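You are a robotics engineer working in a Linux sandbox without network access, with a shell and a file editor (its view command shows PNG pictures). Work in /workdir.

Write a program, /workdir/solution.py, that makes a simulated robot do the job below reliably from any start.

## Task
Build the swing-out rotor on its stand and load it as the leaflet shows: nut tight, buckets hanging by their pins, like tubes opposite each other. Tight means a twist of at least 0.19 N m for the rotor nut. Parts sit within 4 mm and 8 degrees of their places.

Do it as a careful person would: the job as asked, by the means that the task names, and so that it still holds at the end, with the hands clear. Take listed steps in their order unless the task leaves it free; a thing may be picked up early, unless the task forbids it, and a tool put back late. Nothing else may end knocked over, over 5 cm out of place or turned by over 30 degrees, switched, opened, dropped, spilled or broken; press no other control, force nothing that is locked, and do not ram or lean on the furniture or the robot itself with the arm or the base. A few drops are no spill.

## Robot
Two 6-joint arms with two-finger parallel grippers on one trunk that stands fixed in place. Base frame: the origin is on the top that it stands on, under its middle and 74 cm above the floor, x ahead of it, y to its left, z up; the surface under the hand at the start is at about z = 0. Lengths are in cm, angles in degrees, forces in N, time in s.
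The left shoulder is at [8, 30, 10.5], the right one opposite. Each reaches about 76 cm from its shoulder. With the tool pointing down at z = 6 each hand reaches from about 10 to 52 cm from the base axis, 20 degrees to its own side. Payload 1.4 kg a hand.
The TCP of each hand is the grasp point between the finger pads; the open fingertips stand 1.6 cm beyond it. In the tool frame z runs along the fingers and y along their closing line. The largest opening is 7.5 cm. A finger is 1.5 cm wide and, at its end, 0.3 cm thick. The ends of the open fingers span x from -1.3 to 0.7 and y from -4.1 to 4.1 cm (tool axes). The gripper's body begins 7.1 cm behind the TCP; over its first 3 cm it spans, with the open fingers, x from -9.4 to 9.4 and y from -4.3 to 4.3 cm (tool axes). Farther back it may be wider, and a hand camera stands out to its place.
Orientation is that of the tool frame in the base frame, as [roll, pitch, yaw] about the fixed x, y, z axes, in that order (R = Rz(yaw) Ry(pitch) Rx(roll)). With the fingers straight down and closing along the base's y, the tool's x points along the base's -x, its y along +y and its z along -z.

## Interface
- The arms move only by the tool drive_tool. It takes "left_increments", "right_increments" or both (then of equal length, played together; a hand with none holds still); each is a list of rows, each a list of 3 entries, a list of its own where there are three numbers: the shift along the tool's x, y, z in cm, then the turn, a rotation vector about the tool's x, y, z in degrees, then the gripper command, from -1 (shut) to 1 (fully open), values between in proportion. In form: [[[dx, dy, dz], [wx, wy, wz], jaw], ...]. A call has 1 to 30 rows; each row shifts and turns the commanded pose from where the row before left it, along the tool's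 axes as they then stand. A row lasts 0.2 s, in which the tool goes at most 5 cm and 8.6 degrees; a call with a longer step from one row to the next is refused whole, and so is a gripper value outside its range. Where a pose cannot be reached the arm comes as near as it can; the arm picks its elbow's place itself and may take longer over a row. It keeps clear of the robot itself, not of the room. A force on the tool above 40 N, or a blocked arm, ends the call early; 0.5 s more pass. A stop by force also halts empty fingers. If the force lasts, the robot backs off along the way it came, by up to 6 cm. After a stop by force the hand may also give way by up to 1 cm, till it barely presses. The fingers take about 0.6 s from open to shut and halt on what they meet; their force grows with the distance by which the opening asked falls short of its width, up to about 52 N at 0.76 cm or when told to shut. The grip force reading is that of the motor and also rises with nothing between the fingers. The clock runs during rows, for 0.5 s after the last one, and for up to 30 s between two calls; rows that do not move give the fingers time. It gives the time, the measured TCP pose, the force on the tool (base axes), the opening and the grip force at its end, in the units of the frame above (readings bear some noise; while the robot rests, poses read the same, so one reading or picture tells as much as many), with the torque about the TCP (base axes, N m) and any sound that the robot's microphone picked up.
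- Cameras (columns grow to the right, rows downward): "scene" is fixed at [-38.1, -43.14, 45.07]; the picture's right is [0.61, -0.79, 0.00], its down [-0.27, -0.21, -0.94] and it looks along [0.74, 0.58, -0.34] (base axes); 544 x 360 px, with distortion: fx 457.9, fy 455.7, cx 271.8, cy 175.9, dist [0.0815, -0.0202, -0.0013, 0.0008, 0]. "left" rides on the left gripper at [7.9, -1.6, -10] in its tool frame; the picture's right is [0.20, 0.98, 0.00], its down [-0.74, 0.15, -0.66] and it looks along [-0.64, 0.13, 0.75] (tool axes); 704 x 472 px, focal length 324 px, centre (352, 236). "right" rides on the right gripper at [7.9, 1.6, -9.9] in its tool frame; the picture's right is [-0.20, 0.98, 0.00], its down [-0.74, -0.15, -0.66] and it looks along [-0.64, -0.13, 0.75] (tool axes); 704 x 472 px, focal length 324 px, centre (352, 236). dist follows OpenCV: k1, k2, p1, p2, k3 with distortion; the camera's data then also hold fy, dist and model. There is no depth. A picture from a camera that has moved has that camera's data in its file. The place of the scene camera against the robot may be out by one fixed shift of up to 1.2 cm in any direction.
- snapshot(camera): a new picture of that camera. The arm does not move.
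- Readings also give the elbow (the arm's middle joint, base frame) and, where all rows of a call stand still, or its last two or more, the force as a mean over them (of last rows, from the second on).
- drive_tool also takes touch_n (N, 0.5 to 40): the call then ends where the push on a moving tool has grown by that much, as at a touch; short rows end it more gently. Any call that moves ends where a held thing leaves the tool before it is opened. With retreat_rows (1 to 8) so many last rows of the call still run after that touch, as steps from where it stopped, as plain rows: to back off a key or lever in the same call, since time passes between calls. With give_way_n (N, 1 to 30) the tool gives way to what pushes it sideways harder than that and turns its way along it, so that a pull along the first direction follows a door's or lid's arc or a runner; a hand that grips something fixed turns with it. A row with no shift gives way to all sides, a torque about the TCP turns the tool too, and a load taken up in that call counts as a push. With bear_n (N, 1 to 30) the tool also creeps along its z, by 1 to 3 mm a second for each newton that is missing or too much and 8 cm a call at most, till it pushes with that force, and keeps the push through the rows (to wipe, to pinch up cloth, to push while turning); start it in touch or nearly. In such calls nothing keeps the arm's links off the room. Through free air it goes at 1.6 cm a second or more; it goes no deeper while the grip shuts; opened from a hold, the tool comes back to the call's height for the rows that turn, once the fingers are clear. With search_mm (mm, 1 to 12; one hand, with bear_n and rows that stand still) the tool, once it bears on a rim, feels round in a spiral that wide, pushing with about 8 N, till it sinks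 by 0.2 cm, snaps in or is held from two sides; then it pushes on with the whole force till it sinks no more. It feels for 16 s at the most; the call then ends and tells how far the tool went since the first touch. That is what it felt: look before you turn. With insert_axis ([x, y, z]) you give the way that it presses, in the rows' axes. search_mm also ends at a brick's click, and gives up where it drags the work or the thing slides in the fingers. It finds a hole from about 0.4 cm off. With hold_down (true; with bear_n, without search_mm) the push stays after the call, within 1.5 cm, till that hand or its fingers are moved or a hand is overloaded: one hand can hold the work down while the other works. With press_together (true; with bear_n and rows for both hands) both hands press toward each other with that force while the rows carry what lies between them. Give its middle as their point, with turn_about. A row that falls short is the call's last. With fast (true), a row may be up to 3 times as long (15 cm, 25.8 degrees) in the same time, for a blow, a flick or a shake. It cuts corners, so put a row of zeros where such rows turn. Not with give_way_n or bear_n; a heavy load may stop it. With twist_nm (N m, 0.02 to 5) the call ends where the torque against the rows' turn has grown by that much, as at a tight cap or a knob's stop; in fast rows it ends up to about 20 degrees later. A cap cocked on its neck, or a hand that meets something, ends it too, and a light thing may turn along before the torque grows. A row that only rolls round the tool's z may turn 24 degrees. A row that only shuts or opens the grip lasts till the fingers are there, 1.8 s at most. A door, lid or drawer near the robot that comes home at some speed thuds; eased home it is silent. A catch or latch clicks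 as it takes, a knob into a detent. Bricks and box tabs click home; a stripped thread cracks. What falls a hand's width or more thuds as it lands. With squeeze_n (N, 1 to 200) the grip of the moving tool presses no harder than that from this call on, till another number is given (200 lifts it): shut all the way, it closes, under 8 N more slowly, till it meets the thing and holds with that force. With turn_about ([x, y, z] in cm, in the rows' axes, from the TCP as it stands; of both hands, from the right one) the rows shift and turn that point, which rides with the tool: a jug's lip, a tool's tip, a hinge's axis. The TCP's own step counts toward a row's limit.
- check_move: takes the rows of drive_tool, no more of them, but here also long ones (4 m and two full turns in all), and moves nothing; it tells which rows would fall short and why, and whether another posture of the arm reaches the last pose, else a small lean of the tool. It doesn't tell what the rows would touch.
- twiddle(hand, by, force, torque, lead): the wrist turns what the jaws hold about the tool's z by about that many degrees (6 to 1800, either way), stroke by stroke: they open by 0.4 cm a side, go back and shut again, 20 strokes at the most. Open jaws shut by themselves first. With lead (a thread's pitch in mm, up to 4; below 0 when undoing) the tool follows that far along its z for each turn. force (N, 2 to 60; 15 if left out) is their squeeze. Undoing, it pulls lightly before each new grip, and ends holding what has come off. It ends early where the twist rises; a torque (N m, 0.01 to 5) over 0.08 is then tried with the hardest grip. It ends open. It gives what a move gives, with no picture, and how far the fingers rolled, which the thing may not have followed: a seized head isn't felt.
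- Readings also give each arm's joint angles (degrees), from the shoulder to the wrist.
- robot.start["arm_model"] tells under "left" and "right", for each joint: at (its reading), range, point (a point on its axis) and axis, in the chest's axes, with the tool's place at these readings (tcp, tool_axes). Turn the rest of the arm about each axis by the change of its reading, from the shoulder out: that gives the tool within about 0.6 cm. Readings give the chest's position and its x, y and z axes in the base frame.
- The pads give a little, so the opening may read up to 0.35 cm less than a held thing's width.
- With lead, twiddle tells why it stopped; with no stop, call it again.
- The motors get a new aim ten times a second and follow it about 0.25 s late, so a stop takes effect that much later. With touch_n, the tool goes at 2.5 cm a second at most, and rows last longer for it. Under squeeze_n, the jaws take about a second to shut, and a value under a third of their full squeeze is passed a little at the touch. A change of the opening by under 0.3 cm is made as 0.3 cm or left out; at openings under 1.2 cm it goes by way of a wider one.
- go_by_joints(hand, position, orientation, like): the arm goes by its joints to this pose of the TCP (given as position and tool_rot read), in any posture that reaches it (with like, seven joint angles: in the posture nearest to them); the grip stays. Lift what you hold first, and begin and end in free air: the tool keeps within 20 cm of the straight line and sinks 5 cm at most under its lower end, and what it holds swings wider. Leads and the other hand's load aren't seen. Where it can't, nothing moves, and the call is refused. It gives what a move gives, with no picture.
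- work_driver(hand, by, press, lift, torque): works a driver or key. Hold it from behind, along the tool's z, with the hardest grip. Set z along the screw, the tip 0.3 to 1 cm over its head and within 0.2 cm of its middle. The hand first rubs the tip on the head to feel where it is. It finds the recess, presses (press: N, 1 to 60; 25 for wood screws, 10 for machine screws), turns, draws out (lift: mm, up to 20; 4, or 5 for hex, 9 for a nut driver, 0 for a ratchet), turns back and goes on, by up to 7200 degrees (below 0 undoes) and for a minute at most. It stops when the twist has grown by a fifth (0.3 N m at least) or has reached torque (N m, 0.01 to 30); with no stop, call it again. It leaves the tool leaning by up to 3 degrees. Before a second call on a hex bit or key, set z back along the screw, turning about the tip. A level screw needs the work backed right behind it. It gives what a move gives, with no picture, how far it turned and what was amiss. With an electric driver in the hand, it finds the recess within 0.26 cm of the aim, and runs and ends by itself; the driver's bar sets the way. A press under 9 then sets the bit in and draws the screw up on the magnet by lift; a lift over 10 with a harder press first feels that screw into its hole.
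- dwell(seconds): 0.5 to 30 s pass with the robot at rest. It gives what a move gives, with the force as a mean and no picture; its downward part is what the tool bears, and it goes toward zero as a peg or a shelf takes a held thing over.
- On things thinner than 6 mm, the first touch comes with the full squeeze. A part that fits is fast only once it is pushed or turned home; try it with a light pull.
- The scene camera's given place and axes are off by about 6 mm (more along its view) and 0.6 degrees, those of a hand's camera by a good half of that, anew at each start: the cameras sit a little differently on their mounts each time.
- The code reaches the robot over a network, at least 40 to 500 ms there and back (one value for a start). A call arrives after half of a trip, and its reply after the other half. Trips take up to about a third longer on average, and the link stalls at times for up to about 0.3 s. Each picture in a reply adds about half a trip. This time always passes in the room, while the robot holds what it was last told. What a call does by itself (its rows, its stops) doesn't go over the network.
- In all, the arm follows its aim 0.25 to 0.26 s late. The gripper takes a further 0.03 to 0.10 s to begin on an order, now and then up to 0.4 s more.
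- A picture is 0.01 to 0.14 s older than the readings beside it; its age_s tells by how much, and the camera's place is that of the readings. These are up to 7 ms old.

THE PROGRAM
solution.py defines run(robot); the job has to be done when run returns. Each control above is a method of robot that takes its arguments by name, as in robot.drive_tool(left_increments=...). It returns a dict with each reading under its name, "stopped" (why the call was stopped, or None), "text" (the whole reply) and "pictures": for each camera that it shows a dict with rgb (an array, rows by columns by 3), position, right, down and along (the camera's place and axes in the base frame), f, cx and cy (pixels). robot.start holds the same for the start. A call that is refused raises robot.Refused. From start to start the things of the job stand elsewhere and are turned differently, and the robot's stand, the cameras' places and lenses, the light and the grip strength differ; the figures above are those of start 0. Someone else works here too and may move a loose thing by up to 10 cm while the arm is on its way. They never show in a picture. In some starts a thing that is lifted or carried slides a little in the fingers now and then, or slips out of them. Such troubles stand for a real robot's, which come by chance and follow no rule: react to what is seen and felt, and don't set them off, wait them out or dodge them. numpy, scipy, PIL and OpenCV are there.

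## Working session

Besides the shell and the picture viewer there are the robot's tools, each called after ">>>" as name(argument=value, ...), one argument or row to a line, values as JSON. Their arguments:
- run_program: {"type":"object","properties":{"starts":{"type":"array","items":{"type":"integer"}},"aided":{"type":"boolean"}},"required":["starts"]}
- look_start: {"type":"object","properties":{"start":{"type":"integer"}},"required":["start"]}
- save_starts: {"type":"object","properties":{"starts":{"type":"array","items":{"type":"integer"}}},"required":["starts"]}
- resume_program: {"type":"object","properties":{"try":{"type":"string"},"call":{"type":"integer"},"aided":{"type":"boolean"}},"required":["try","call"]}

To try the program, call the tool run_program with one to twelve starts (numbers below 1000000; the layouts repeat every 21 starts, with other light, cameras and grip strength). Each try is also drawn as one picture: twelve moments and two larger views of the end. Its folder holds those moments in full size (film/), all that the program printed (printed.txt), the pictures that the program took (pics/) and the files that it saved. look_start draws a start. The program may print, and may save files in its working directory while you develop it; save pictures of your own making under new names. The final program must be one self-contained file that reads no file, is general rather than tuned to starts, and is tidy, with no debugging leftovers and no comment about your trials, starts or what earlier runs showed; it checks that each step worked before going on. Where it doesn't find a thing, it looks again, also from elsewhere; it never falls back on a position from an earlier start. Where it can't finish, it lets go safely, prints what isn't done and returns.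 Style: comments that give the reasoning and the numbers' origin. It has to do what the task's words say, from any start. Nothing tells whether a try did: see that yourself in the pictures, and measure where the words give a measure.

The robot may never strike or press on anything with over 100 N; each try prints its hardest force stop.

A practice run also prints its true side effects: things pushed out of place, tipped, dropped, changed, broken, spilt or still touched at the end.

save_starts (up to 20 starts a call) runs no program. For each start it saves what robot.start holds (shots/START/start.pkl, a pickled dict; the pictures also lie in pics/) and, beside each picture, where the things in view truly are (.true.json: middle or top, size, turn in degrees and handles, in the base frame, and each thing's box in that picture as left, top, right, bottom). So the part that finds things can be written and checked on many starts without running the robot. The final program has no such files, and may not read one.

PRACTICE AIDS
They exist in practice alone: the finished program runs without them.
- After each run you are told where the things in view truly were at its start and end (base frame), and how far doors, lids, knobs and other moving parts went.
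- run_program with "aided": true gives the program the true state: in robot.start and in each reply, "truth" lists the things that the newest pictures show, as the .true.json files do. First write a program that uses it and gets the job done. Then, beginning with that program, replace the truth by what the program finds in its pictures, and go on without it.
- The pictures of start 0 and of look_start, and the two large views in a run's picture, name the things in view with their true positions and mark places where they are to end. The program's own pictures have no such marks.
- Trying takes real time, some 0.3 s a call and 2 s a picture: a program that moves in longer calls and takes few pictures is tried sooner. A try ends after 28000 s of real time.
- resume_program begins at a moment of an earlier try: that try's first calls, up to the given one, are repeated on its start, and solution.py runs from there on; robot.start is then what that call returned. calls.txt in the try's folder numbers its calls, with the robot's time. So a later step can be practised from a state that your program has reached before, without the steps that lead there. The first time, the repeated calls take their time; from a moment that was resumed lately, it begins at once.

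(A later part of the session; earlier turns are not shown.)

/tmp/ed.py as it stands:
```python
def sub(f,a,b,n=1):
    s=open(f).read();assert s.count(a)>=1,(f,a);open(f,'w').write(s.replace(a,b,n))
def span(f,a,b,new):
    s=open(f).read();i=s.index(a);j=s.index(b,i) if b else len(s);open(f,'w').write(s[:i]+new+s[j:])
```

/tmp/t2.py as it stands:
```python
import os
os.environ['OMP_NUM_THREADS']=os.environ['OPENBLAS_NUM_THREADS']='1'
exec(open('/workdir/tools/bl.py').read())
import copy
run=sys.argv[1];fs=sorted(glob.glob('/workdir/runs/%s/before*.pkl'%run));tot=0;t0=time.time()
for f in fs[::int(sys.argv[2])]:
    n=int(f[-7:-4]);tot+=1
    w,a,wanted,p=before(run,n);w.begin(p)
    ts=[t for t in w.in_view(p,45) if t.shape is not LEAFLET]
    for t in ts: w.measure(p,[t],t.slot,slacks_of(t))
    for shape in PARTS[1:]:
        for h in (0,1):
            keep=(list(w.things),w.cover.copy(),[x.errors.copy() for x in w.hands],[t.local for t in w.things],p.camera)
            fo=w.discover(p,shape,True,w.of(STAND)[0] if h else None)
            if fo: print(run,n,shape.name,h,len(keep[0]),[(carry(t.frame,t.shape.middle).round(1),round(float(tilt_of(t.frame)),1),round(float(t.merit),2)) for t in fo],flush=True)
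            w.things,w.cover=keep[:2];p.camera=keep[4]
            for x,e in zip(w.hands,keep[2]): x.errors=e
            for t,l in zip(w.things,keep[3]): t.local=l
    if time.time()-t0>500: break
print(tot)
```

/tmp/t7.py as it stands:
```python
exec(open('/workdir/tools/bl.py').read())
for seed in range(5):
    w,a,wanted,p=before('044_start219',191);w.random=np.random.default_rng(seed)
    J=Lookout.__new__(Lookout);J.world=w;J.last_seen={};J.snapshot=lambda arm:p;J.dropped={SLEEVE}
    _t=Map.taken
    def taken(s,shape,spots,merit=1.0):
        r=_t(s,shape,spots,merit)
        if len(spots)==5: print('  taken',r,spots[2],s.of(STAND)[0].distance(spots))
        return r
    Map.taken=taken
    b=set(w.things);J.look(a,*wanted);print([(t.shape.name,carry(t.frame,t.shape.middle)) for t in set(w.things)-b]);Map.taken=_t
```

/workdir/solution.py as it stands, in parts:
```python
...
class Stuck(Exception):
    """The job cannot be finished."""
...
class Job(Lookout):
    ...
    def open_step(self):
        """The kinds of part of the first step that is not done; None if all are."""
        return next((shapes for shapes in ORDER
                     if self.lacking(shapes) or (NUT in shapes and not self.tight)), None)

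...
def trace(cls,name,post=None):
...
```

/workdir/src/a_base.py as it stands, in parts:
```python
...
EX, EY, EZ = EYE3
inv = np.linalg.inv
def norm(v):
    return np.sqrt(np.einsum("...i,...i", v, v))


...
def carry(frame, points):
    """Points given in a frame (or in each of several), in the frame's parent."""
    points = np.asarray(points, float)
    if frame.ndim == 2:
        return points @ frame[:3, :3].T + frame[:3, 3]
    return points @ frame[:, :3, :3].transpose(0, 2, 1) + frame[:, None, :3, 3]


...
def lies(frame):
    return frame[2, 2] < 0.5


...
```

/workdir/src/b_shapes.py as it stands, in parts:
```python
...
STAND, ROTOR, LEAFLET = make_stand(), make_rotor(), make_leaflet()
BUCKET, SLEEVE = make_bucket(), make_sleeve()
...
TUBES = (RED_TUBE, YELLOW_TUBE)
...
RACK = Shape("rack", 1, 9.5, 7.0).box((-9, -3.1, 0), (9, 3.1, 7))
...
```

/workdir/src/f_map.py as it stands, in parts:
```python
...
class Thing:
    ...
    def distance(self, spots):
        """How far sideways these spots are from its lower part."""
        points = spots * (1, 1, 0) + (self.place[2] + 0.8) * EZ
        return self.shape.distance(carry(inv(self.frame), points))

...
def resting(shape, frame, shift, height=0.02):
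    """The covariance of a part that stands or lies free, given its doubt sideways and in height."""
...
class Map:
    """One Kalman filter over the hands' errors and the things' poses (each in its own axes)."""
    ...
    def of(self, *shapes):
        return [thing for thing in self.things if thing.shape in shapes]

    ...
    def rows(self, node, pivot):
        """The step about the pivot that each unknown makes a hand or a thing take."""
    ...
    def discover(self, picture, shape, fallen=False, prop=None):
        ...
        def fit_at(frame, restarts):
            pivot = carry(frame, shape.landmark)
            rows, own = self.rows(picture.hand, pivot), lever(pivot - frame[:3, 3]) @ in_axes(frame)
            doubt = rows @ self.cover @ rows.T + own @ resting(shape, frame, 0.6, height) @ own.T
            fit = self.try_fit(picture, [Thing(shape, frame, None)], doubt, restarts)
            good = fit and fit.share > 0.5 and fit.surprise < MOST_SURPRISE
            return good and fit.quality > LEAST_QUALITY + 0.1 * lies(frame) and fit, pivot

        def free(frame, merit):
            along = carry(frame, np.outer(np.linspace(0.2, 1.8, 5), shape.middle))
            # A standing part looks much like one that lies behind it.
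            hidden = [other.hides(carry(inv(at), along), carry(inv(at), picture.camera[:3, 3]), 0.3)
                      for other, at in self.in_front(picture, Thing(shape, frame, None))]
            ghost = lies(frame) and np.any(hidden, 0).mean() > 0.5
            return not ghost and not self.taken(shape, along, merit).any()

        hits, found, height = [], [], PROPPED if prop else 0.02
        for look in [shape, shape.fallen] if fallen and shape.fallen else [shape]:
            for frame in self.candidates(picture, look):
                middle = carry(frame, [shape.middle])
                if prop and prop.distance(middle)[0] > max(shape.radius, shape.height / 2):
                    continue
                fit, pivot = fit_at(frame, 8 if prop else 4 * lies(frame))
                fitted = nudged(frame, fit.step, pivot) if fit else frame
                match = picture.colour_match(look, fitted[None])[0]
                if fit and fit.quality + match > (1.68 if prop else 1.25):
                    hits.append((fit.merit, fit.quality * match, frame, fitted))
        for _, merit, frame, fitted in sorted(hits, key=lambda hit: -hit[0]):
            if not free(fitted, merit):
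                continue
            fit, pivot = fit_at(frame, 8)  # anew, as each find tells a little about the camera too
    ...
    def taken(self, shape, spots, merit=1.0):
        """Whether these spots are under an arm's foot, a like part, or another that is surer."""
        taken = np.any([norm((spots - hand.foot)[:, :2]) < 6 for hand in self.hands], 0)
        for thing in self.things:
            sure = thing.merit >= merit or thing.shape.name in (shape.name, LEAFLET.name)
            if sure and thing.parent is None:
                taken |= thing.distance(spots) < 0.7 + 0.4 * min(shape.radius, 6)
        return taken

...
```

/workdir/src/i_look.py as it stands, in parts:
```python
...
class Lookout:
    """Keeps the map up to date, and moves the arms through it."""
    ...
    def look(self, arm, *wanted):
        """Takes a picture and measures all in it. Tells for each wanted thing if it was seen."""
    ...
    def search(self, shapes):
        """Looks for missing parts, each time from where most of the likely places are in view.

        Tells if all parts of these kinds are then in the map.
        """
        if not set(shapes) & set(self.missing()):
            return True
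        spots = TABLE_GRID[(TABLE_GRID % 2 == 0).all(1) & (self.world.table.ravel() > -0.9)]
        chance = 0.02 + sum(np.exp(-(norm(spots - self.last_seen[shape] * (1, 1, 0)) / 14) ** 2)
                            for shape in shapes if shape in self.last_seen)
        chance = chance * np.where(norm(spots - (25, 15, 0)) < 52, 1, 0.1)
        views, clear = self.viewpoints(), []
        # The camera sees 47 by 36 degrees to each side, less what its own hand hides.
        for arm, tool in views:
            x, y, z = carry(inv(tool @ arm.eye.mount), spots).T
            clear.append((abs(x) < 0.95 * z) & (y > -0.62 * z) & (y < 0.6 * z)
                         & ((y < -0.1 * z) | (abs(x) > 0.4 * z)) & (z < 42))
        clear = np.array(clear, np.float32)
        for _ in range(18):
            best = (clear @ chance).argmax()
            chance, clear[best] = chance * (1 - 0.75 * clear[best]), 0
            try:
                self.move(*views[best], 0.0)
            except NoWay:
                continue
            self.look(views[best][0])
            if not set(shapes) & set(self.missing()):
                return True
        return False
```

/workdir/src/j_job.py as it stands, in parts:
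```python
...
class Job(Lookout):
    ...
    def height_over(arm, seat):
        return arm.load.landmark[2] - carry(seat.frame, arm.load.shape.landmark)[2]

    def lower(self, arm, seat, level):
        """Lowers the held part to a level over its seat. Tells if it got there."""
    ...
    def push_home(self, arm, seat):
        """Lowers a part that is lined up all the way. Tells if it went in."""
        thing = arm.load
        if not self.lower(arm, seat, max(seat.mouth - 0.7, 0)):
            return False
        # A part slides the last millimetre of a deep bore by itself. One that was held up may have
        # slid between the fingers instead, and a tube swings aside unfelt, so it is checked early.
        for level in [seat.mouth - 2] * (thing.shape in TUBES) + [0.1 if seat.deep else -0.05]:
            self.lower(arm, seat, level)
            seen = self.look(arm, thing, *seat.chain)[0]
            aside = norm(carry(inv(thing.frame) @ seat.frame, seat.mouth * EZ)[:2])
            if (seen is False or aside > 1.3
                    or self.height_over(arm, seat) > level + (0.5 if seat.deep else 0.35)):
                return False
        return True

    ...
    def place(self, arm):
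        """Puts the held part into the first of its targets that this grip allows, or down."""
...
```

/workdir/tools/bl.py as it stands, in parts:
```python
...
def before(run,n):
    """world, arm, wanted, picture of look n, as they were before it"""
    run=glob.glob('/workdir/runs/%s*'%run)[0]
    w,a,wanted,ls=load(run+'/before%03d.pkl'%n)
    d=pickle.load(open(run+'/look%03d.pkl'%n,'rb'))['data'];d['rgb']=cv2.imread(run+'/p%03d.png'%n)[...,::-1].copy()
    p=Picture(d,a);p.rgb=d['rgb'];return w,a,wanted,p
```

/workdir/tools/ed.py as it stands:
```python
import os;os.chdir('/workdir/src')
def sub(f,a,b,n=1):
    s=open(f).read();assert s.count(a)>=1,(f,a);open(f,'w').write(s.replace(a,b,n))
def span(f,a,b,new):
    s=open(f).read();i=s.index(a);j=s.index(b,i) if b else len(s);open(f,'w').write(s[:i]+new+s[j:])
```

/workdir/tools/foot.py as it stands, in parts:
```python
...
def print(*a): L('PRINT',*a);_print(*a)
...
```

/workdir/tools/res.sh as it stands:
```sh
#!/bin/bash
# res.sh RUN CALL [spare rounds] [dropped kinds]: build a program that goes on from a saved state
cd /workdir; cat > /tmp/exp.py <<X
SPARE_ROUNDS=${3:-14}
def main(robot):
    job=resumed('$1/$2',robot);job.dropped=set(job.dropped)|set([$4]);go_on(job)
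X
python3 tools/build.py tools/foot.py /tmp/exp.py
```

```bash
cd /workdir && cat > /tmp/e11.py <<'X'
exec(open('/workdir/tools/ed.py').read())
sub('f_map.py','''            doubt = rows @ self.cover @ rows.T + own @ resting(shape, frame, 0.6, height) @ own.T
''','''            rough = resting(shape, frame, 0.9 if lies(frame) else 0.6, height)
            doubt = rows @ self.cover @ rows.T + own @ rough @ own.T
''')
sub('f_map.py','''            return not ghost and not self.taken(shape, along, merit).any()
''','''            look = shape.fallen if lies(frame) else shape
            return not ghost and not self.taken(look, along, merit).any()
''')
sub('f_map.py','''                taken |= thing.distance(spots) < 0.7 + 0.4 * min(shape.radius, 6)
''','''                rolled_up = len(shape.axes) > 1 and thing.shape.name != shape.name
                taken |= thing.distance(spots) < 0.4 * min(shape.radius, 6) + 0.7 * (not rolled_up)
''')
sub('f_map.py','8 if prop else 4 * lies(frame))','8 if prop or lies(frame) else 0)')
sub('i_look.py','''            x, y, z = carry(inv(tool @ arm.eye.mount), spots).T
            clear.append((abs(x) < 0.95 * z) & (y > -0.62 * z) & (y < 0.6 * z)
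                         & ((y < -0.1 * z) | (abs(x) > 0.4 * z)) & (z < 42))
''','''            camera = tool @ arm.eye.mount
            x, y, z = carry(inv(camera), spots).T
            clear.append((abs(x) < 0.95 * z) & (y > -0.62 * z) & (y < 0.6 * z)
                         & ((y < -0.1 * z) | (abs(x) > 0.4 * z)) & (z < 42))
            for thing, height in itertools.product(self.world.of(ROTOR, RACK), (3, 7, 10)):
                if height <= thing.place[2] + thing.shape.height:  # they hide what is behind them
                    passing = spots + (camera[:3, 3] - spots) * height / camera[2, 3]
                    clear[-1] &= norm((passing - thing.place)[:, :2]) > 8
''')
sub('j_job.py','''        # A part slides the last millimetre of a deep bore by itself. One that was held up may have
        # slid between the fingers instead, and a tube swings aside unfelt, so it is checked early.
        for level in [seat.mouth - 2] * (thing.shape in TUBES) + [0.1 if seat.deep else -0.05]:
            self.lower(arm, seat, level)
            seen = self.look(arm, thing, *seat.chain)[0]
            aside = norm(carry(inv(thing.frame) @ seat.frame, seat.mouth * EZ)[:2])
            if (seen is False or aside > 1.3
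                    or self.height_over(arm, seat) > level + (0.5 if seat.deep else 0.35)):
                return False
''','''        # A part that is held up may slide between the fingers, and a tube swings aside unfelt, so
        # pictures check the depth. The last centimetre of a deep bore the part can slide by itself.
        stages = [(seat.mouth - 2, 0.5)] * (thing.shape in TUBES)
        for level, leeway in stages + [(0.1, 1.1) if seat.deep else (-0.05, 0.35)]:
            self.lower(arm, seat, level)
            seen = self.look(arm, thing, *seat.chain)[0]
            aside = norm(carry(inv(thing.frame) @ seat.frame, seat.mouth * EZ)[:2])
            if seen is False or aside > 1.3 or self.height_over(arm, seat) > level + leeway:
                return False
''')
X
python3 /tmp/e11.py; python3 /tmp/t7.py; grep -n "def lies" -A3 src/*.py; python3 /tmp/t2.py 039_start214 2 > /tmp/a.txt 2>&1 & python3 /tmp/t2.py 044_start216 3 > /tmp/b.txt 2>&1; wait; cat /tmp/a.txt /tmp/b.txt | cut -c1-120 | tail -60
```

```text
  taken [False False False False False] [47.61 21.32  2.05] [1.41 1.6  2.15 2.99 4.05]
  taken [False False False False False] [47.61 21.32  2.  ] [1.42 1.61 2.15 2.98 4.04]
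  taken [False False False False False] [47.61 21.32  2.  ] [1.42 1.61 2.15 2.98 4.04]
[('sleeve', array([47.51, 21.37,  1.67]))]
  taken [False False False False False] [47.61 21.32  2.04] [1.41 1.6  2.15 2.99 4.05]
  taken [False False False False False] [47.61 21.32  2.04] [1.42 1.6  2.15 2.98 4.04]
[('sleeve', array([47.48, 21.38,  1.67]))]
  taken [False False False False False] [47.61 21.32  2.03] [1.42 1.6  2.15 2.98 4.04]
[]
  taken [False False False False False] [47.61 21.32  2.  ] [1.42 1.61 2.15 2.98 4.04]
  taken [False False False False False] [47.61 21.32  2.  ] [1.42 1.61 2.15 2.98 4.04]
[('sleeve', array([47.51, 21.37,  1.67]))]
[]
src/a_base.py:124:def lies(frame):
src/a_base.py-125-    return frame[2, 2] < 0.5
src/a_base.py-126-
src/a_base.py-127-
039_start214 59 washer 0 19 [(array([43.7, -4.8,  0.4]), 0.0, 0.5)]
039_start214 73 bucket 0 19 [(array([34.8, 66.2,  1.9]), 87.3, 0.52)]
039_start214 75 bucket 0 19 [(array([34.8, 65.6,  1.9]), 87.3, 0.41)]
039_start214 77 bucket 0 19 [(array([34.3, 66.6,  1.9]), 87.3, 0.44)]
039_start214 79 bucket 0 19 [(array([34.7, 66. ,  1.9]), 87.3, 0.57)]
039_start214 81 bucket 0 19 [(array([35. , 66.5,  1.9]), 87.3, 0.43)]
039_start214 83 bucket 0 19 [(array([34.4, 65.2,  1.9]), 87.3, 0.59)]
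039_start214 87 bucket 0 19 [(array([34. , 62.9,  1.9]), 87.3, 0.54)]
039_start214 109 bucket 0 19 [(array([40.1, 33.8,  1.9]), 87.4, 0.62), (array([35.8, 80.3,  1.9]), 87.3, 0.52)]
039_start214 111 bucket 0 19 [(array([40.3, 34.2,  1.9]), 87.5, 0.79)]
039_start214 113 bucket 0 19 [(array([40.2, 34. ,  1.9]), 87.2, 0.8)]
039_start214 117 bucket 0 19 [(array([40.1, 34.1,  1.9]), 87.3, 0.77)]
039_start214 141 yellow tube 0 19 [(array([46.9, -9.7,  6.5]), 0.7, 0.94), (array([46. , -5. ,  6.5]), 0.7, 0.8)]
039_start214 145 bucket 0 19 [(array([ 68.8, -48.4,   1.9]), 87.3, 0.54)]
039_start214 155 bucket 0 19 [(array([  7.9, -49.7,   1.9]), 87.3, 0.52)]
039_start214 167 yellow tube 0 19 [(array([46. , -5. ,  6.4]), 0.6, 0.83)]
039_start214 189 yellow tube 0 18 [(array([26. , -6.2,  0.9]), 88.2, 0.7)]
106
044_start216 39 bucket 0 19 [(array([ 47. , -49.6,   1.9]), 87.3, 0.39)]
044_start216 93 red tube 0 19 [(array([ 36.4, -57.7,   6.6]), 1.7, 0.42)]
044_start216 111 washer 0 19 [(array([35.8, -4.6,  0.4]), 0.0, 0.45)]
044_start216 129 bucket 0 18 [(array([40. , 27.7,  1.9]), 87.5, 0.83)]
044_start216 234 bucket 0 19 [(array([ 36.3, -50.3,   1.9]), 87.3, 0.51)]
86
```

```bash
cd /workdir && cat > /tmp/e12.py <<'X'
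exec(open('/workdir/tools/ed.py').read())
sub('f_map.py','''            rough = resting(shape, frame, 0.9 if lies(frame) else 0.6, height)
''','''            rough = resting(shape, frame, 0.6 + 0.3 * lies(frame), height + 0.1 * lies(frame))
''')
sub('f_map.py','8 if prop or lies(frame) else 0)','8 if prop else 4 * lies(frame))')
X
python3 /tmp/e12.py; python3 /tmp/t7.py | grep -v taken; bash tools/res.sh 044_start219 756 6; cat >> solution.py <<'X'
_adv3=Job.advance
def advance(self):
    if self.open_step()[0] in TUBES and all(t.checked for t in self.world.things if t.seat): raise Stuck('enough')
    return _adv3(self)
Job.advance=advance
trace(Job,'nudge');trace(Job,'best_push')
X
```

```text
[('sleeve', array([47.5 , 21.37,  1.67]))]
[]
[]
[]
[('sleeve', array([47.48, 21.38,  1.67]))]
2773 lines
```

>>> resume_program(
  try="044_start219",
  call=756,
)

```text
start 219: the program ran to its end; ended at 1830 s after 171 calls; force stops 0; side effects: none; picture: runs/048_start219/film.png
truly, at the start (base frame, cm): rotor stand middle [39.9, 17.5, 6.3], turned -77.0 degrees; collar middle [22.6, 19.7, 0.6], turned 104.0 degrees; rotor middle [30.5, 35.0, 1.3], turned -90.0 degrees; thick washer middle [29.3, 5.5, 0.4], turned -5.0 degrees; tube sleeve middle [10.4, 2.3, 4.3], turned 121.0 degrees; yellow tube middle [39.3, 4.0, 6.6], turned -96.0 degrees; swing bucket middle [25.2, 53.6, 4.0], turned -63.0 degrees; red tube middle [37.9, -9.1, 6.6], turned -96.0 degrees; swing bucket middle [46.6, 43.1, 4.0], turned -81.0 degrees; tube sleeve middle [14.0, 12.6, 4.3], turned 169.0 degrees; yellow tube middle [38.8, -0.3, 6.6], turned -96.0 degrees; swing bucket middle [44.8, 31.3, 4.0], turned 2.0 degrees; tube sleeve middle [40.5, -20.3, 4.3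], turned 80.0 degrees; red tube middle [38.4, -4.7, 6.6], turned -96.0 degrees; rotor nut middle [24.7, -10.6, 0.9], turned -55.0 degrees; leaflet middle [63.6, 13.4, 13.3], turned -93.0 degrees
truly, at the end (base frame, cm): rotor stand middle [39.9, 17.6, 6.3], turned -77.0 degrees; rotor middle [39.9, 17.6, 9.1], turned -78.0 degrees; thick washer middle [39.9, 17.6, 10.8], turned 29.0 degrees; swing bucket middle [46.2, 18.8, 6.7], turned 12.0 degrees; tube sleeve middle [46.2, 18.8, 7.8], turned -179.0 degrees; swing bucket middle [41.3, 11.3, 6.7], turned -78.0 degrees; tube sleeve middle [41.3, 11.3, 7.8], turned 158.0 degrees; red tube middle [37.9, -9.1, 6.6], turned -96.0 degrees; swing bucket middle [38.7, 23.9, 6.7], turned -78.0 degrees; tube sleeve middle [47.3, 21.4, 1.7], turned -129.0 degrees; swing bucket middle [33.7, 16.3, 6.7], turned 12.0 degrees; tube sleeve middle [38.7, 23.9, 7.8], turned -177.0 degrees; rotor nut middle [39.9, 17.6, 12.1], turned -37.0 degrees
no sleeve can be reached
no sleeve can be reached
no sleeve can be reached
no sleeve can be reached
no sleeve can be reached
no sleeve can be reached
no sleeve can be reached
no sleeve can be reached
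no sleeve can be reached
no sleeve can be reached
no sleeve can be reached
no sleeve can be reached
no sleeve can be reached
no sleeve can be reached
Stuck too much has gone wrong
```

```bash
cd /workdir && grep "look.*[+-]sleeve\|plan\|nudge\|best_push\|search (sl" runs/048_start219/dev.txt | head -20 | cut -c1-150; cat src/h_plan.py; cat >> /tmp/t7.py <<'X'
w,a,wanted,p=before('044_start219',191);w.random=np.random.default_rng(1)
J=Lookout.__new__(Lookout);J.world=w;J.last_seen={};J.snapshot=lambda arm:p;J.dropped={SLEEVE}
_tf=Map.try_fit
def tf(s,p,ts,*a):
    f=_tf(s,p,ts,*a)
    if f: print(ts[0].shape.name,len(ts),ts[0].slot is None,'%.2f %.2f %.1f'%(f.quality,f.share,f.surprise),f.step)
    return f
Map.try_fit=tf;J.look(a,*wanted)
X
python3 /tmp/t7.py | grep -v taken | head -40
```

```text
 758   look#0 l   +sleeve[44.2 23.9  1.5]
 758  search (sleeve) -> True 
 758  plan sleeve[44.2 23.9  1.5] seat(bucket [41.9 11.3  3.6]) -> (-inf,L,(0,0),seat(bucket [41.9 11.3  3.6])) 
 758  plan sleeve[ 18.2 -24.1   0. ] seat(bucket [41.9 11.3  3.6]) -> (3.11,R,(0,2),seat(table [20.  2.  0.])) 
 775  search (sleeve) -> True 
 775  plan sleeve[19.7  2.1  0. ] seat(bucket [41.9 11.3  3.5]) -> (4.92,L,(23,6),seat(bucket [41.9 11.3  3.5])) 
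 800  search (sleeve) -> True 
 800  plan sleeve[44.1 24.   1.5] seat(bucket [38.6 23.7  3.6]) -> (-inf,L,(0,0),seat(bucket [38.6 23.7  3.6])) 
 800  plan sleeve[ 41.7 -20.5   0.1] seat(bucket [38.6 23.7  3.6]) -> (3.46,R,(7,2),seat(table [20.  2.  0.])) 
 819  search (sleeve) -> True 
 819  plan sleeve[20.2  2.1  0. ] seat(bucket [38.6 23.7  3.6]) -> (5.53,L,(30,5),seat(bucket [38.6 23.7  3.6])) 
 856  search (sleeve) -> True 
 856  plan sleeve[44.1 24.   1.5] seat(bucket [33.9 15.9  3.5]) -> (-inf,L,(0,0),seat(bucket [33.9 15.9  3.5])) 
 856   best_push sleeve[44.1 24.   1.5] 3.60 ->  
 856  nudge sleeve[44.1 24.   1.5] -> False 
 861  search (sleeve) -> True 
 861  plan sleeve[43.8 24.   1.4] seat(bucket [33.9 15.9  3.5]) -> (-inf,L,(0,0),seat(bucket [33.9 15.9  3.5])) 
 861   best_push sleeve[43.8 24.   1.4] 3.60 ->  
 861  nudge sleeve[43.8 24.   1.4] -> False 
 866  search (sleeve) -> True 
# ---------------------------------------------------------------------------- planning

# Balls that fill a finger, as (x, distance outward from the pad, z, radius), and the hand behind.
FINGER_BALLS = np.array([(x, out, z, radius) for xs, out, z, radius in (
    ((-0.5, 0.35), 0.1, 1.2, 0.3), ((-1.2, -0.4, 0.35), 0.15, 0.3, 0.42),
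    ((-2.0, -0.9, 0.2), 0.25, -1.0, 0.6), ((-3.1, -1.6, 0.0), 0.5, -2.5, 0.85),
    ((-5.2, -2.8, -0.3), 0.85, -4.2, 1.2), ((-7.5, -4.2, -0.7), 1.3, -6.1, 1.55)) for x in xs])
BODY_BALLS = np.array([(x, y, -9.0, 2.4) for x in (-7.2, -4.4, -1.6) for y in (-2.4, 2.4)]
                      + [(-4.4, 0, -13, 3.5), (-4.4, 0, -17, 3.8), (-8, 0, -17, 3.5),
                         (3, 0, -12, 2)])
PAD = np.array([-0.1, 0, 0.9])  # the point of the pads that is set on a part's axis
ARM_FOOT = Shape("foot", 2, 5.6, 14.5).drum(5.6, 0, 14.5)
# The room round a foot's plate into which the robot refuses to move, as check_move tells.
FOOT_PLATE = Shape("plate", 2, 12.0, 5.9).box((-3.8, -11.4, 0), (3.8, 11.4, 5.9))
MAST = Shape("mast", 1, 10.0, 70.0).drum(5.2, 0, 10).box((-10, -3, 0), (1.5, 3, 70))
MAST_PLACE = (-2, 0, 0)  # the robot's camera mast, between the arms
YAWS, PITCHES = np.arange(0, 360, 10.0), np.arange(-12, 73, 6.0)
# A lying part is taken with its head ahead of the hand or behind it. Where there is little room,
# also by its foot, or at an angle, in which the closing fingers either clamp or swivel it.
BEHIND, BY_FOOT, SWIVEL = np.array(np.meshgrid((0, 1), (0, 1), (0, 30, -30))).reshape(3, -1, 1)
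LYING_PITCHES = np.arange(-42, 49, 6.0)
PARKED = (55, 21, 22, 0, 18)
SLACK = 1.5  # by this much the fingers open wider than a part


def mirrored(arm, posture):
    """A posture of the left arm, as Planner.posture() gives it, for either arm."""
    return np.array(posture, float) * (1 if arm.side == "left" else (-1, 1, 1, -1, 1))


def opening_for(shape, frame):
    return GRIPS[shape].width + SLACK * (2 if lies(frame) else 1)


def grips_on(shape, frame):
    """Tool poses that hold a part by its head, for each of YAWS (from its own) and PITCHES.

    If it lies: for each way to take it, and each of LYING_PITCHES.
    """
    axis, floor = frame[:3, 2], GRIPS[shape].floor
    if lies(frame):
        axes = hand_axes(bearing_of(axis) + 180 * BEHIND + SWIVEL, LYING_PITCHES)
        floor = np.where(BY_FOOT, 1.8, floor - 0.7 * (SWIVEL != 0))  # so that both fingers meet it
    else:
        axes = hand_axes(yaw_of(frame) + YAWS[:, None], PITCHES)
    dip = (axis @ axes @ (PAD - FINGER_OUTLINE[1:4]).T).max(-1)
    return pose(frame[:3, 3] + np.multiply.outer(floor + dip, axis) - axes @ PAD, axes)


def over_turns(merits, period):
    """For each of YAWS, the best merit among the turns that leave a part looking the same."""
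    return np.max([np.roll(merits, k, 0) for k in range(0, len(YAWS), int(period // 10) or 1)], 0)


def load_balls(thing):
    """Balls that fill a held part, in the tool frame."""
    shape = thing.shape
    if shape is ROTOR:
        middles, radius = np.r_[ring(7, 0.6, 8), ring(4.2, 0.6, 8), ring(1.5, 0.6, 4)], 1.2
    else:
        radius = shape.radius + 0.5 * (shape is BUCKET)
        lowest = min(0.8 * radius, shape.height / 2)
        middles = np.outer(np.arange(lowest, shape.height, radius), EZ)
    return np.c_[carry(thing.local, middles), np.full(len(middles), radius)]


class Planner:
    """Judges poses by reach and by room, and finds ways between them."""

    def __init__(self):
        self.world = None
        self.random = np.random.default_rng(0)

    @staticmethod
    def balls(arm, tools, gap, load=None):
        """Middles and radii of the balls that fill the arm: hand and load first, then links."""
        fingers = [(FINGER_BALLS + (0, gap / 2, 0, 0)) * (1, side, 1, 1) for side in (1, -1)]
        camera = [*arm.eye.mount[:3, 3] - 0.5 * arm.eye.mount[:3, 2], 2.3]
        own = np.vstack([*fingers, BODY_BALLS, camera, *([load_balls(load)] if load else [])])
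        joints = arm.linkage.solve(tools)[1]
        links = [joints[:, k] + share * (joints[:, k + 1] - joints[:, k])
                 for k in (1, 2) for share in (0.4, 0.6, 0.8, 1.0)]
        return (np.concatenate([carry(tools, own[:, :3]), np.stack(links, 1)], 1),
                np.r_[own[:, 3], [4.2] * len(links)])

    def room(self, arm, tools, gap, load=None, skip=()):
        """For each tool pose, the least distance of arm and load from everything else."""
        middles, radii = self.balls(arm, tools, gap, load)
        hand = np.arange(len(radii)) < len(radii) - 8
        apart = np.minimum(middles[..., 2] - radii, 4.0)
        apart[:, :2 * len(FINGER_BALLS)] += 1.0  # the fingers are meant to come near the table
        if self.world.wall is not None:
            apart = np.minimum(apart, -carry(inv(self.world.wall), middles)[..., 1] - radii - 1)
        other = next(each for each in self.world.hands if each is not arm)
        # Each solid with the balls that must clear it, and a margin. The leaflet's place is known
        # less well, and the robot refuses to come within some centimetres of its other arm.
        solids = [(thing.shape, thing.frame, True, 0.6 * (thing.shape is LEAFLET))
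                  for thing in self.world.things if thing not in skip and thing is not arm.load]
        solids += [(MAST, pose(MAST_PLACE), True, 0.0),
                   (ARM_FOOT, pose(other.foot), True, 3.5),
                   (ARM_FOOT, pose(arm.foot), hand, 0.0),
                   *((FOOT_PLATE, pose(each.foot), hand, 0.0) for each in (arm, other))]
        for shape, frame, which, margin in solids:
            reach = math.hypot(shape.radius, shape.height / 2) + radii + margin + 2
            near = which & (norm(middles - carry(frame, shape.middle)) < reach)
            if near.any():
                distance = shape.distance(carry(inv(frame), middles[near]))
                distance -= np.broadcast_to(radii, near.shape)[near] + margin
                apart[near] = np.minimum(apart[near], distance)
        # One arm moves at a time, while the other is parked.
        other_middles, other_radii = self.balls(other, self.parking(other)[None], 0.0)
        big = other_radii > 1.1
        for middle, radius in zip(other_middles[0, big], other_radii[big]):
            if norm(tools[:, :3, 3] - middle).min() < 35:
                apart = np.minimum(apart, norm(middles - middle) - radii - radius - 4)
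        # The hand's camera stands out toward the arm's own links.
        camera = 2 * len(FINGER_BALLS) + len(BODY_BALLS)
        own = norm(middles[:, ~hand] - middles[:, camera, None]).min(1) - 6.0
        own = np.minimum(own, ARM_FOOT.distance(middles[:, camera] - arm.foot) - 3.3)
        return np.minimum(apart.min(1), own)

    @staticmethod
    def leeway(arm, tools):
        return arm.linkage.leeway(arm.to_read(tools, 1))

    def merit(self, arm, tools, lift, gap, skip):
        """How good each pose is to work at and to leave upward; -inf where it will not do."""
        shape, tools = tools.shape[:-2], tools.reshape(-1, 4, 4)
        leeway = np.minimum(self.leeway(arm, tools), self.leeway(arm, raised(tools, lift)))
        level = abs(tools[:, 2, 1]) < 0.15  # ways are planned for a level closing line
        room = np.where(level & (leeway > 1.5), 4.0, -1.0)
        for height in (0, 1.2, *np.arange(3, lift, 2.5), lift):
            fit = room > 0.3
            if fit.any():
                room[fit] = np.minimum(room[fit], self.room(arm, raised(tools[fit], height), gap,
                                                            skip=skip))
        outward = unit((tools[:, :3, 3] - arm.foot) * (1, 1, 0))
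        cosines = (np.cross(tools[:, :3, 1], EZ) * outward).sum(1), -tools[:, 2, 2]
        askew, pitch = np.degrees(np.arccos(np.clip(cosines, -1, 1)))
        # A steep hand sees a seat best. One in line with a well bent arm moves most truly.
        merit = (2 * np.minimum(room, 1.6) - (pitch / 28) ** 2 - (askew / 70) ** 2
                 - np.maximum(6 - leeway, 0) ** 2 / 2)
        return np.where(room > 0.3, merit, -np.inf).reshape(shape)

    @staticmethod
    def posture(arm, tool):
        """Bearing, distance, height, yaw from the bearing and pitch: the terms of a way."""
        way = tool[:2, 3] - arm.foot[:2]
        bearing, (yaw, pitch) = bearing_of(way), hand_angles(tool)
        return np.array([bearing, norm(way), tool[2, 3], wrap(yaw - bearing), pitch])

    @staticmethod
    def tools_at(arm, postures):
        bearing, out, height, yaw, pitch = np.array(postures, float).T
        places = arm.foot + out[:, None] * heading(bearing)
        return pose(places + np.outer(height, EZ), hand_axes(bearing + yaw, pitch))

    def parking(self, arm):
        return self.tools_at(arm, [mirrored(arm, PARKED)])[0]

    @staticmethod
    def leg(start, end):
        """Postures from one to another, a row of at most 2.5 cm and 6 degrees apart."""
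        change = end - start
        length = norm(change[:3] * (math.radians(max(start[1], end[1])), 1, 1))
        turn = math.hypot(max(abs(change[0] + change[3]), abs(change[3])), change[4])
        count = int(max(length / 2.5, turn / 6)) + 1
        return start + np.outer(np.arange(1, count + 1) / count, change)

    def route(self, arm, goal, gap):
        """Tool poses that lead to the goal: straight if possible, else higher and farther in."""
        ends = np.array([arm.true(), goal])
        start, end = (self.posture(arm, tool) for tool in ends)
        end_room = self.room(arm, ends, gap, arm.load) - 0.15
        least_leeway = min(1.5, self.leeway(arm, ends).min() - 0.5)

        def free(legs):
            tools = self.tools_at(arm, np.vstack(legs))
            away = norm(tools[:, None, :3, 3] - ends[:, :3, 3])
            needed = np.minimum((end_room + 0.25 * away).min(1), margin)
            good = self.leeway(arm, tools) > least_leeway
            if good.any():
                good[good] = self.room(arm, tools[good], gap, arm.load) > needed[good]
            return np.logical_and.reduceat(good, np.cumsum([0, *map(len, legs[:-1])]))

        def grown(paths, count):
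            """These paths, and more that go on to a further stop in free air, mostly up and in."""
            stems = [paths[k] for k in self.random.integers(len(paths), size=count)]
            last = np.array([stem[-1] for stem in stems])
            rise, back, unwind, tip = self.random.random((4, count)) ** np.c_[[0.8, 2.5, 2, 2]]
            _, out, height, yaw, pitch = last.T
            tried = last + np.c_[0 * out, back * (20 - out), rise * np.maximum(4, 30 - height),
                                 -unwind * yaw, tip * (38 - pitch)]
            if len(paths) > 1 or count > 12:  # the easy ways have failed, so feel round nearer by
                tried += (last - tried) * self.random.random((count, 1)) ** 2
                scatter = np.outer(1 + 4 * self.random.random(count) ** 3, (5, 3, 0.5, 5, 5))
                tried += self.random.normal(0, scatter)
            fine = free([self.leg(*pair) for pair in zip(last, tried)])
            return paths + [[*stem, stop] for stem, stop, good in zip(stems, tried, fine) if good]

        def along(path):
            return np.vstack([self.leg(*pair) for pair in zip(path, path[1:])])

        outs, backs = [[start]], [[end]]
        for count, margin in zip((12, 40, 80, 160, 160, 160, None), (1.4, 1.4, 1.4, 1.4, 1, 1, 1)):
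            pairs = list(itertools.product(outs, backs))
            pairs = [pairs[k] for k in self.random.permutation(len(pairs))[:170]]
            fine = free([self.leg(out[-1], back[-1]) for out, back in pairs])
            ways = [along(out + back[::-1]) for out, back in itertools.compress(pairs, fine)]
            if ways:
                return [*self.tools_at(arm, min(ways, key=len))[:-1], goal]
            if count:
                outs, backs = grown(outs, count), grown(backs, count)
        raise NoWay(f"no free way for the {arm.side} arm")
[('sleeve', array([47.5 , 21.37,  1.67]))]
[]
[]
[]
[('sleeve', array([47.48, 21.38,  1.67]))]
rotor 7 False 0.49 0.39 6.8 [-0.1  -0.15  0.06 -0.43 -0.37  0.38]
rotor 7 False 0.48 0.39 2.3 [-0.1  -0.15  0.06 -0.44 -0.38  0.38]
stand 6 False 0.58 0.35 6.7 [-0.08 -0.17  0.06 -0.44 -0.37  0.38]
stand 6 False 0.58 0.35 3.4 [-0.08 -0.17  0.06 -0.44 -0.37  0.38]
stand 6 False 0.58 0.35 2.4 [-0.08 -0.17  0.06 -0.45 -0.37  0.38]
rotor 1 False 0.90 0.27 7.3 [-0.14 -0.13  0.03  0.14 -0.34  0.07]
bucket 1 False 0.58 0.58 42.9 [ 0.13 -0.05  0.34 -0.54 -0.81 -0.22]
bucket 1 False 0.58 0.58 10.3 [ 0.14 -0.05 -0.01 -0.73 -1.44 -0.62]
sleeve 1 False 0.69 0.69 9.6 [-0.01  0.01  0.05 -0.22  0.6  -0.  ]
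sleeve 1 False 0.72 0.69 3.9 [-0.03  0.    0.05 -0.44  0.81 -0.08]
bucket 1 False 0.81 0.77 10.4 [-0.17  0.   -0.16 -0.01 -0.18 -0.18]
sleeve 1 False 0.09 0.94 0.7 [ 0.04  0.03 -0.05 -0.    0.01 -0.12]
sleeve 1 False 0.12 0.95 4.4 [  0.44   0.43   0.01  -0.1    0.08 -10.52]
sleeve 1 False 0.37 0.89 27.9 [-1.64 -2.25 -2.51  0.29 -0.06 -6.58]
sleeve 1 True 0.26 0.93 19.3 [-1.17  1.01  0.29  0.07 -0.23  4.61]
sleeve 1 True 0.38 0.65 12.6 [ 1.5  -1.36  0.12  0.05 -0.01 -0.08]
sleeve 1 True 0.52 0.86 0.5 [ 0.2  -0.09 -0.09  0.06  0.09 -3.34]
sleeve 1 True 0.58 0.59 2.4 [ 0.88 -0.66 -0.14  0.08  0.13  2.4 ]
sleeve 1 True 0.51 0.68 22.7 [-0.27  0.45  0.72 -0.22 -0.43  6.83]
sleeve 1 True 0.41 0.69 27.8 [-0.23  0.41  0.81 -0.08 -0.16  6.8 ]
sleeve 1 True 0.34 0.33 4.1 [ -0.87   0.06  -0.15  -0.05   0.03 -16.09]
sleeve 1 True 0.29 0.77 2.9 [-1.16 -0.8  -0.08 -0.06  0.02 -5.18]
sleeve 1 True 0.23 0.48 4.9 [-1.45  1.06 -0.   -0.03 -0.03 10.44]
sleeve 1 True 0.23 0.96 13.4 [ 0.68 -3.14  0.06  0.38  0.23 -4.32]
sleeve 1 True 0.44 0.68 7.4 [ -0.85  -1.19   0.08  -0.81   0.5  -16.37]
sleeve 1 True 0.33 0.94 7.4 [-1.15  0.99  0.89 -6.44 -9.77  0.5 ]
sleeve 1 True 0.38 0.63 3.8 [-0.62  0.28 -1.62 -2.06 -4.36  0.07]
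sleeve 1 True 0.76 0.88 1.6 [ 0.56 -0.4   0.41 -2.19  4.22 -3.39]
sleeve 1 True 0.57 0.59 1.3 [ 0.68 -0.54 -0.45 -1.32 -2.17  1.52]
sleeve 1 True 0.82 0.92 5.2 [-1.4   1.31  0.36 -1.9   1.09  6.82]
sleeve 1 True 0.41 0.74 8.1 [-0.77  0.79  1.06 -6.99 -9.78 10.63]
sleeve 1 True 0.31 0.33 11.3 [ 0.87  0.41  0.8   4.64  1.86 32.12]
sleeve 1 True 0.28 0.79 14.6 [ -0.85  -1.04   0.37  17.66  -4.31 -12.52]
sleeve 1 True 0.42 0.47 3.7 [ 0.42 -0.63 -1.21  0.    0.62 14.54]
sleeve 1 True 0.34 0.37 1.8 [-0.04 -0.04  0.    0.17 -0.09 14.4 ]
```

```bash
cd /workdir && ls && ls src tools && wc -l src/*.py && awk 'length>100{print FILENAME": "FNR}' src/*.py && grep -n "GLARE\|glare" src/*.py
```

```text
old
pics
runs
shots
solution.py
src
start0
tools
src:
a_base.py
b_shapes.py
c_picture.py
e_kin.py
f_map.py
g_arm.py
h_plan.py
i_look.py
j_job.py
kin0.py
vis0.py

tools:
alllay.py
at.sh
bl.py
boxpose.py
build.py
cases.pkl
cases.py
chk.py
dims.json
dims.py
dropall.sh
drops.py
ed.py
env.py
fing.py
foot.py
fullrep.py
heldseq.py
inserts.py
last.sh
lay.json
layouts.py
mont.py
moved.py
old.py
replay.py
res.sh
rig.py
show.py
sim.py
simall.sh
slip.sh
sliplist.py
slipshow.py
sliptest.py
smoke.py
st.py
sum.sh
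sv.py
t_cal.py
t_map.py
t_plan.py
tab
tubeseq.py
   155 src/a_base.py
   255 src/b_shapes.py
   309 src/c_picture.py
    62 src/e_kin.py
   450 src/f_map.py
   139 src/g_arm.py
   214 src/h_plan.py
   244 src/i_look.py
   791 src/j_job.py
    31 src/kin0.py
    75 src/vis0.py
  2725 total
src/kin0.py: 13
src/vis0.py: 4
src/vis0.py: 23
src/vis0.py: 41
src/c_picture.py:4:GLARE = math.log(245)  # a pixel this light is overexposed: the table and all pale things look alike
src/c_picture.py:88:        tones = self.some_tones[(self.mask[::6, ::6] == 0) & (self.some_tones[..., 2] < GLARE)]
src/c_picture.py:97:        table = (norm(tones[:, :2] - self.eye.table_tint) < 0.025) | (lights > GLARE)
src/c_picture.py:108:            unknown = (self.mask > 0) | (shape not in PARTS and self.tone[..., 2] > GLARE)
src/c_picture.py:251:        if any(shape in (ROTOR, WASHER, *TUBES) for shape, *_ in parts):  # glare wipes out theirs
src/c_picture.py:252:            weights[~matched & (pick_pixels(self.tone, pixels)[:, 2] > GLARE)] *= 0.3
```

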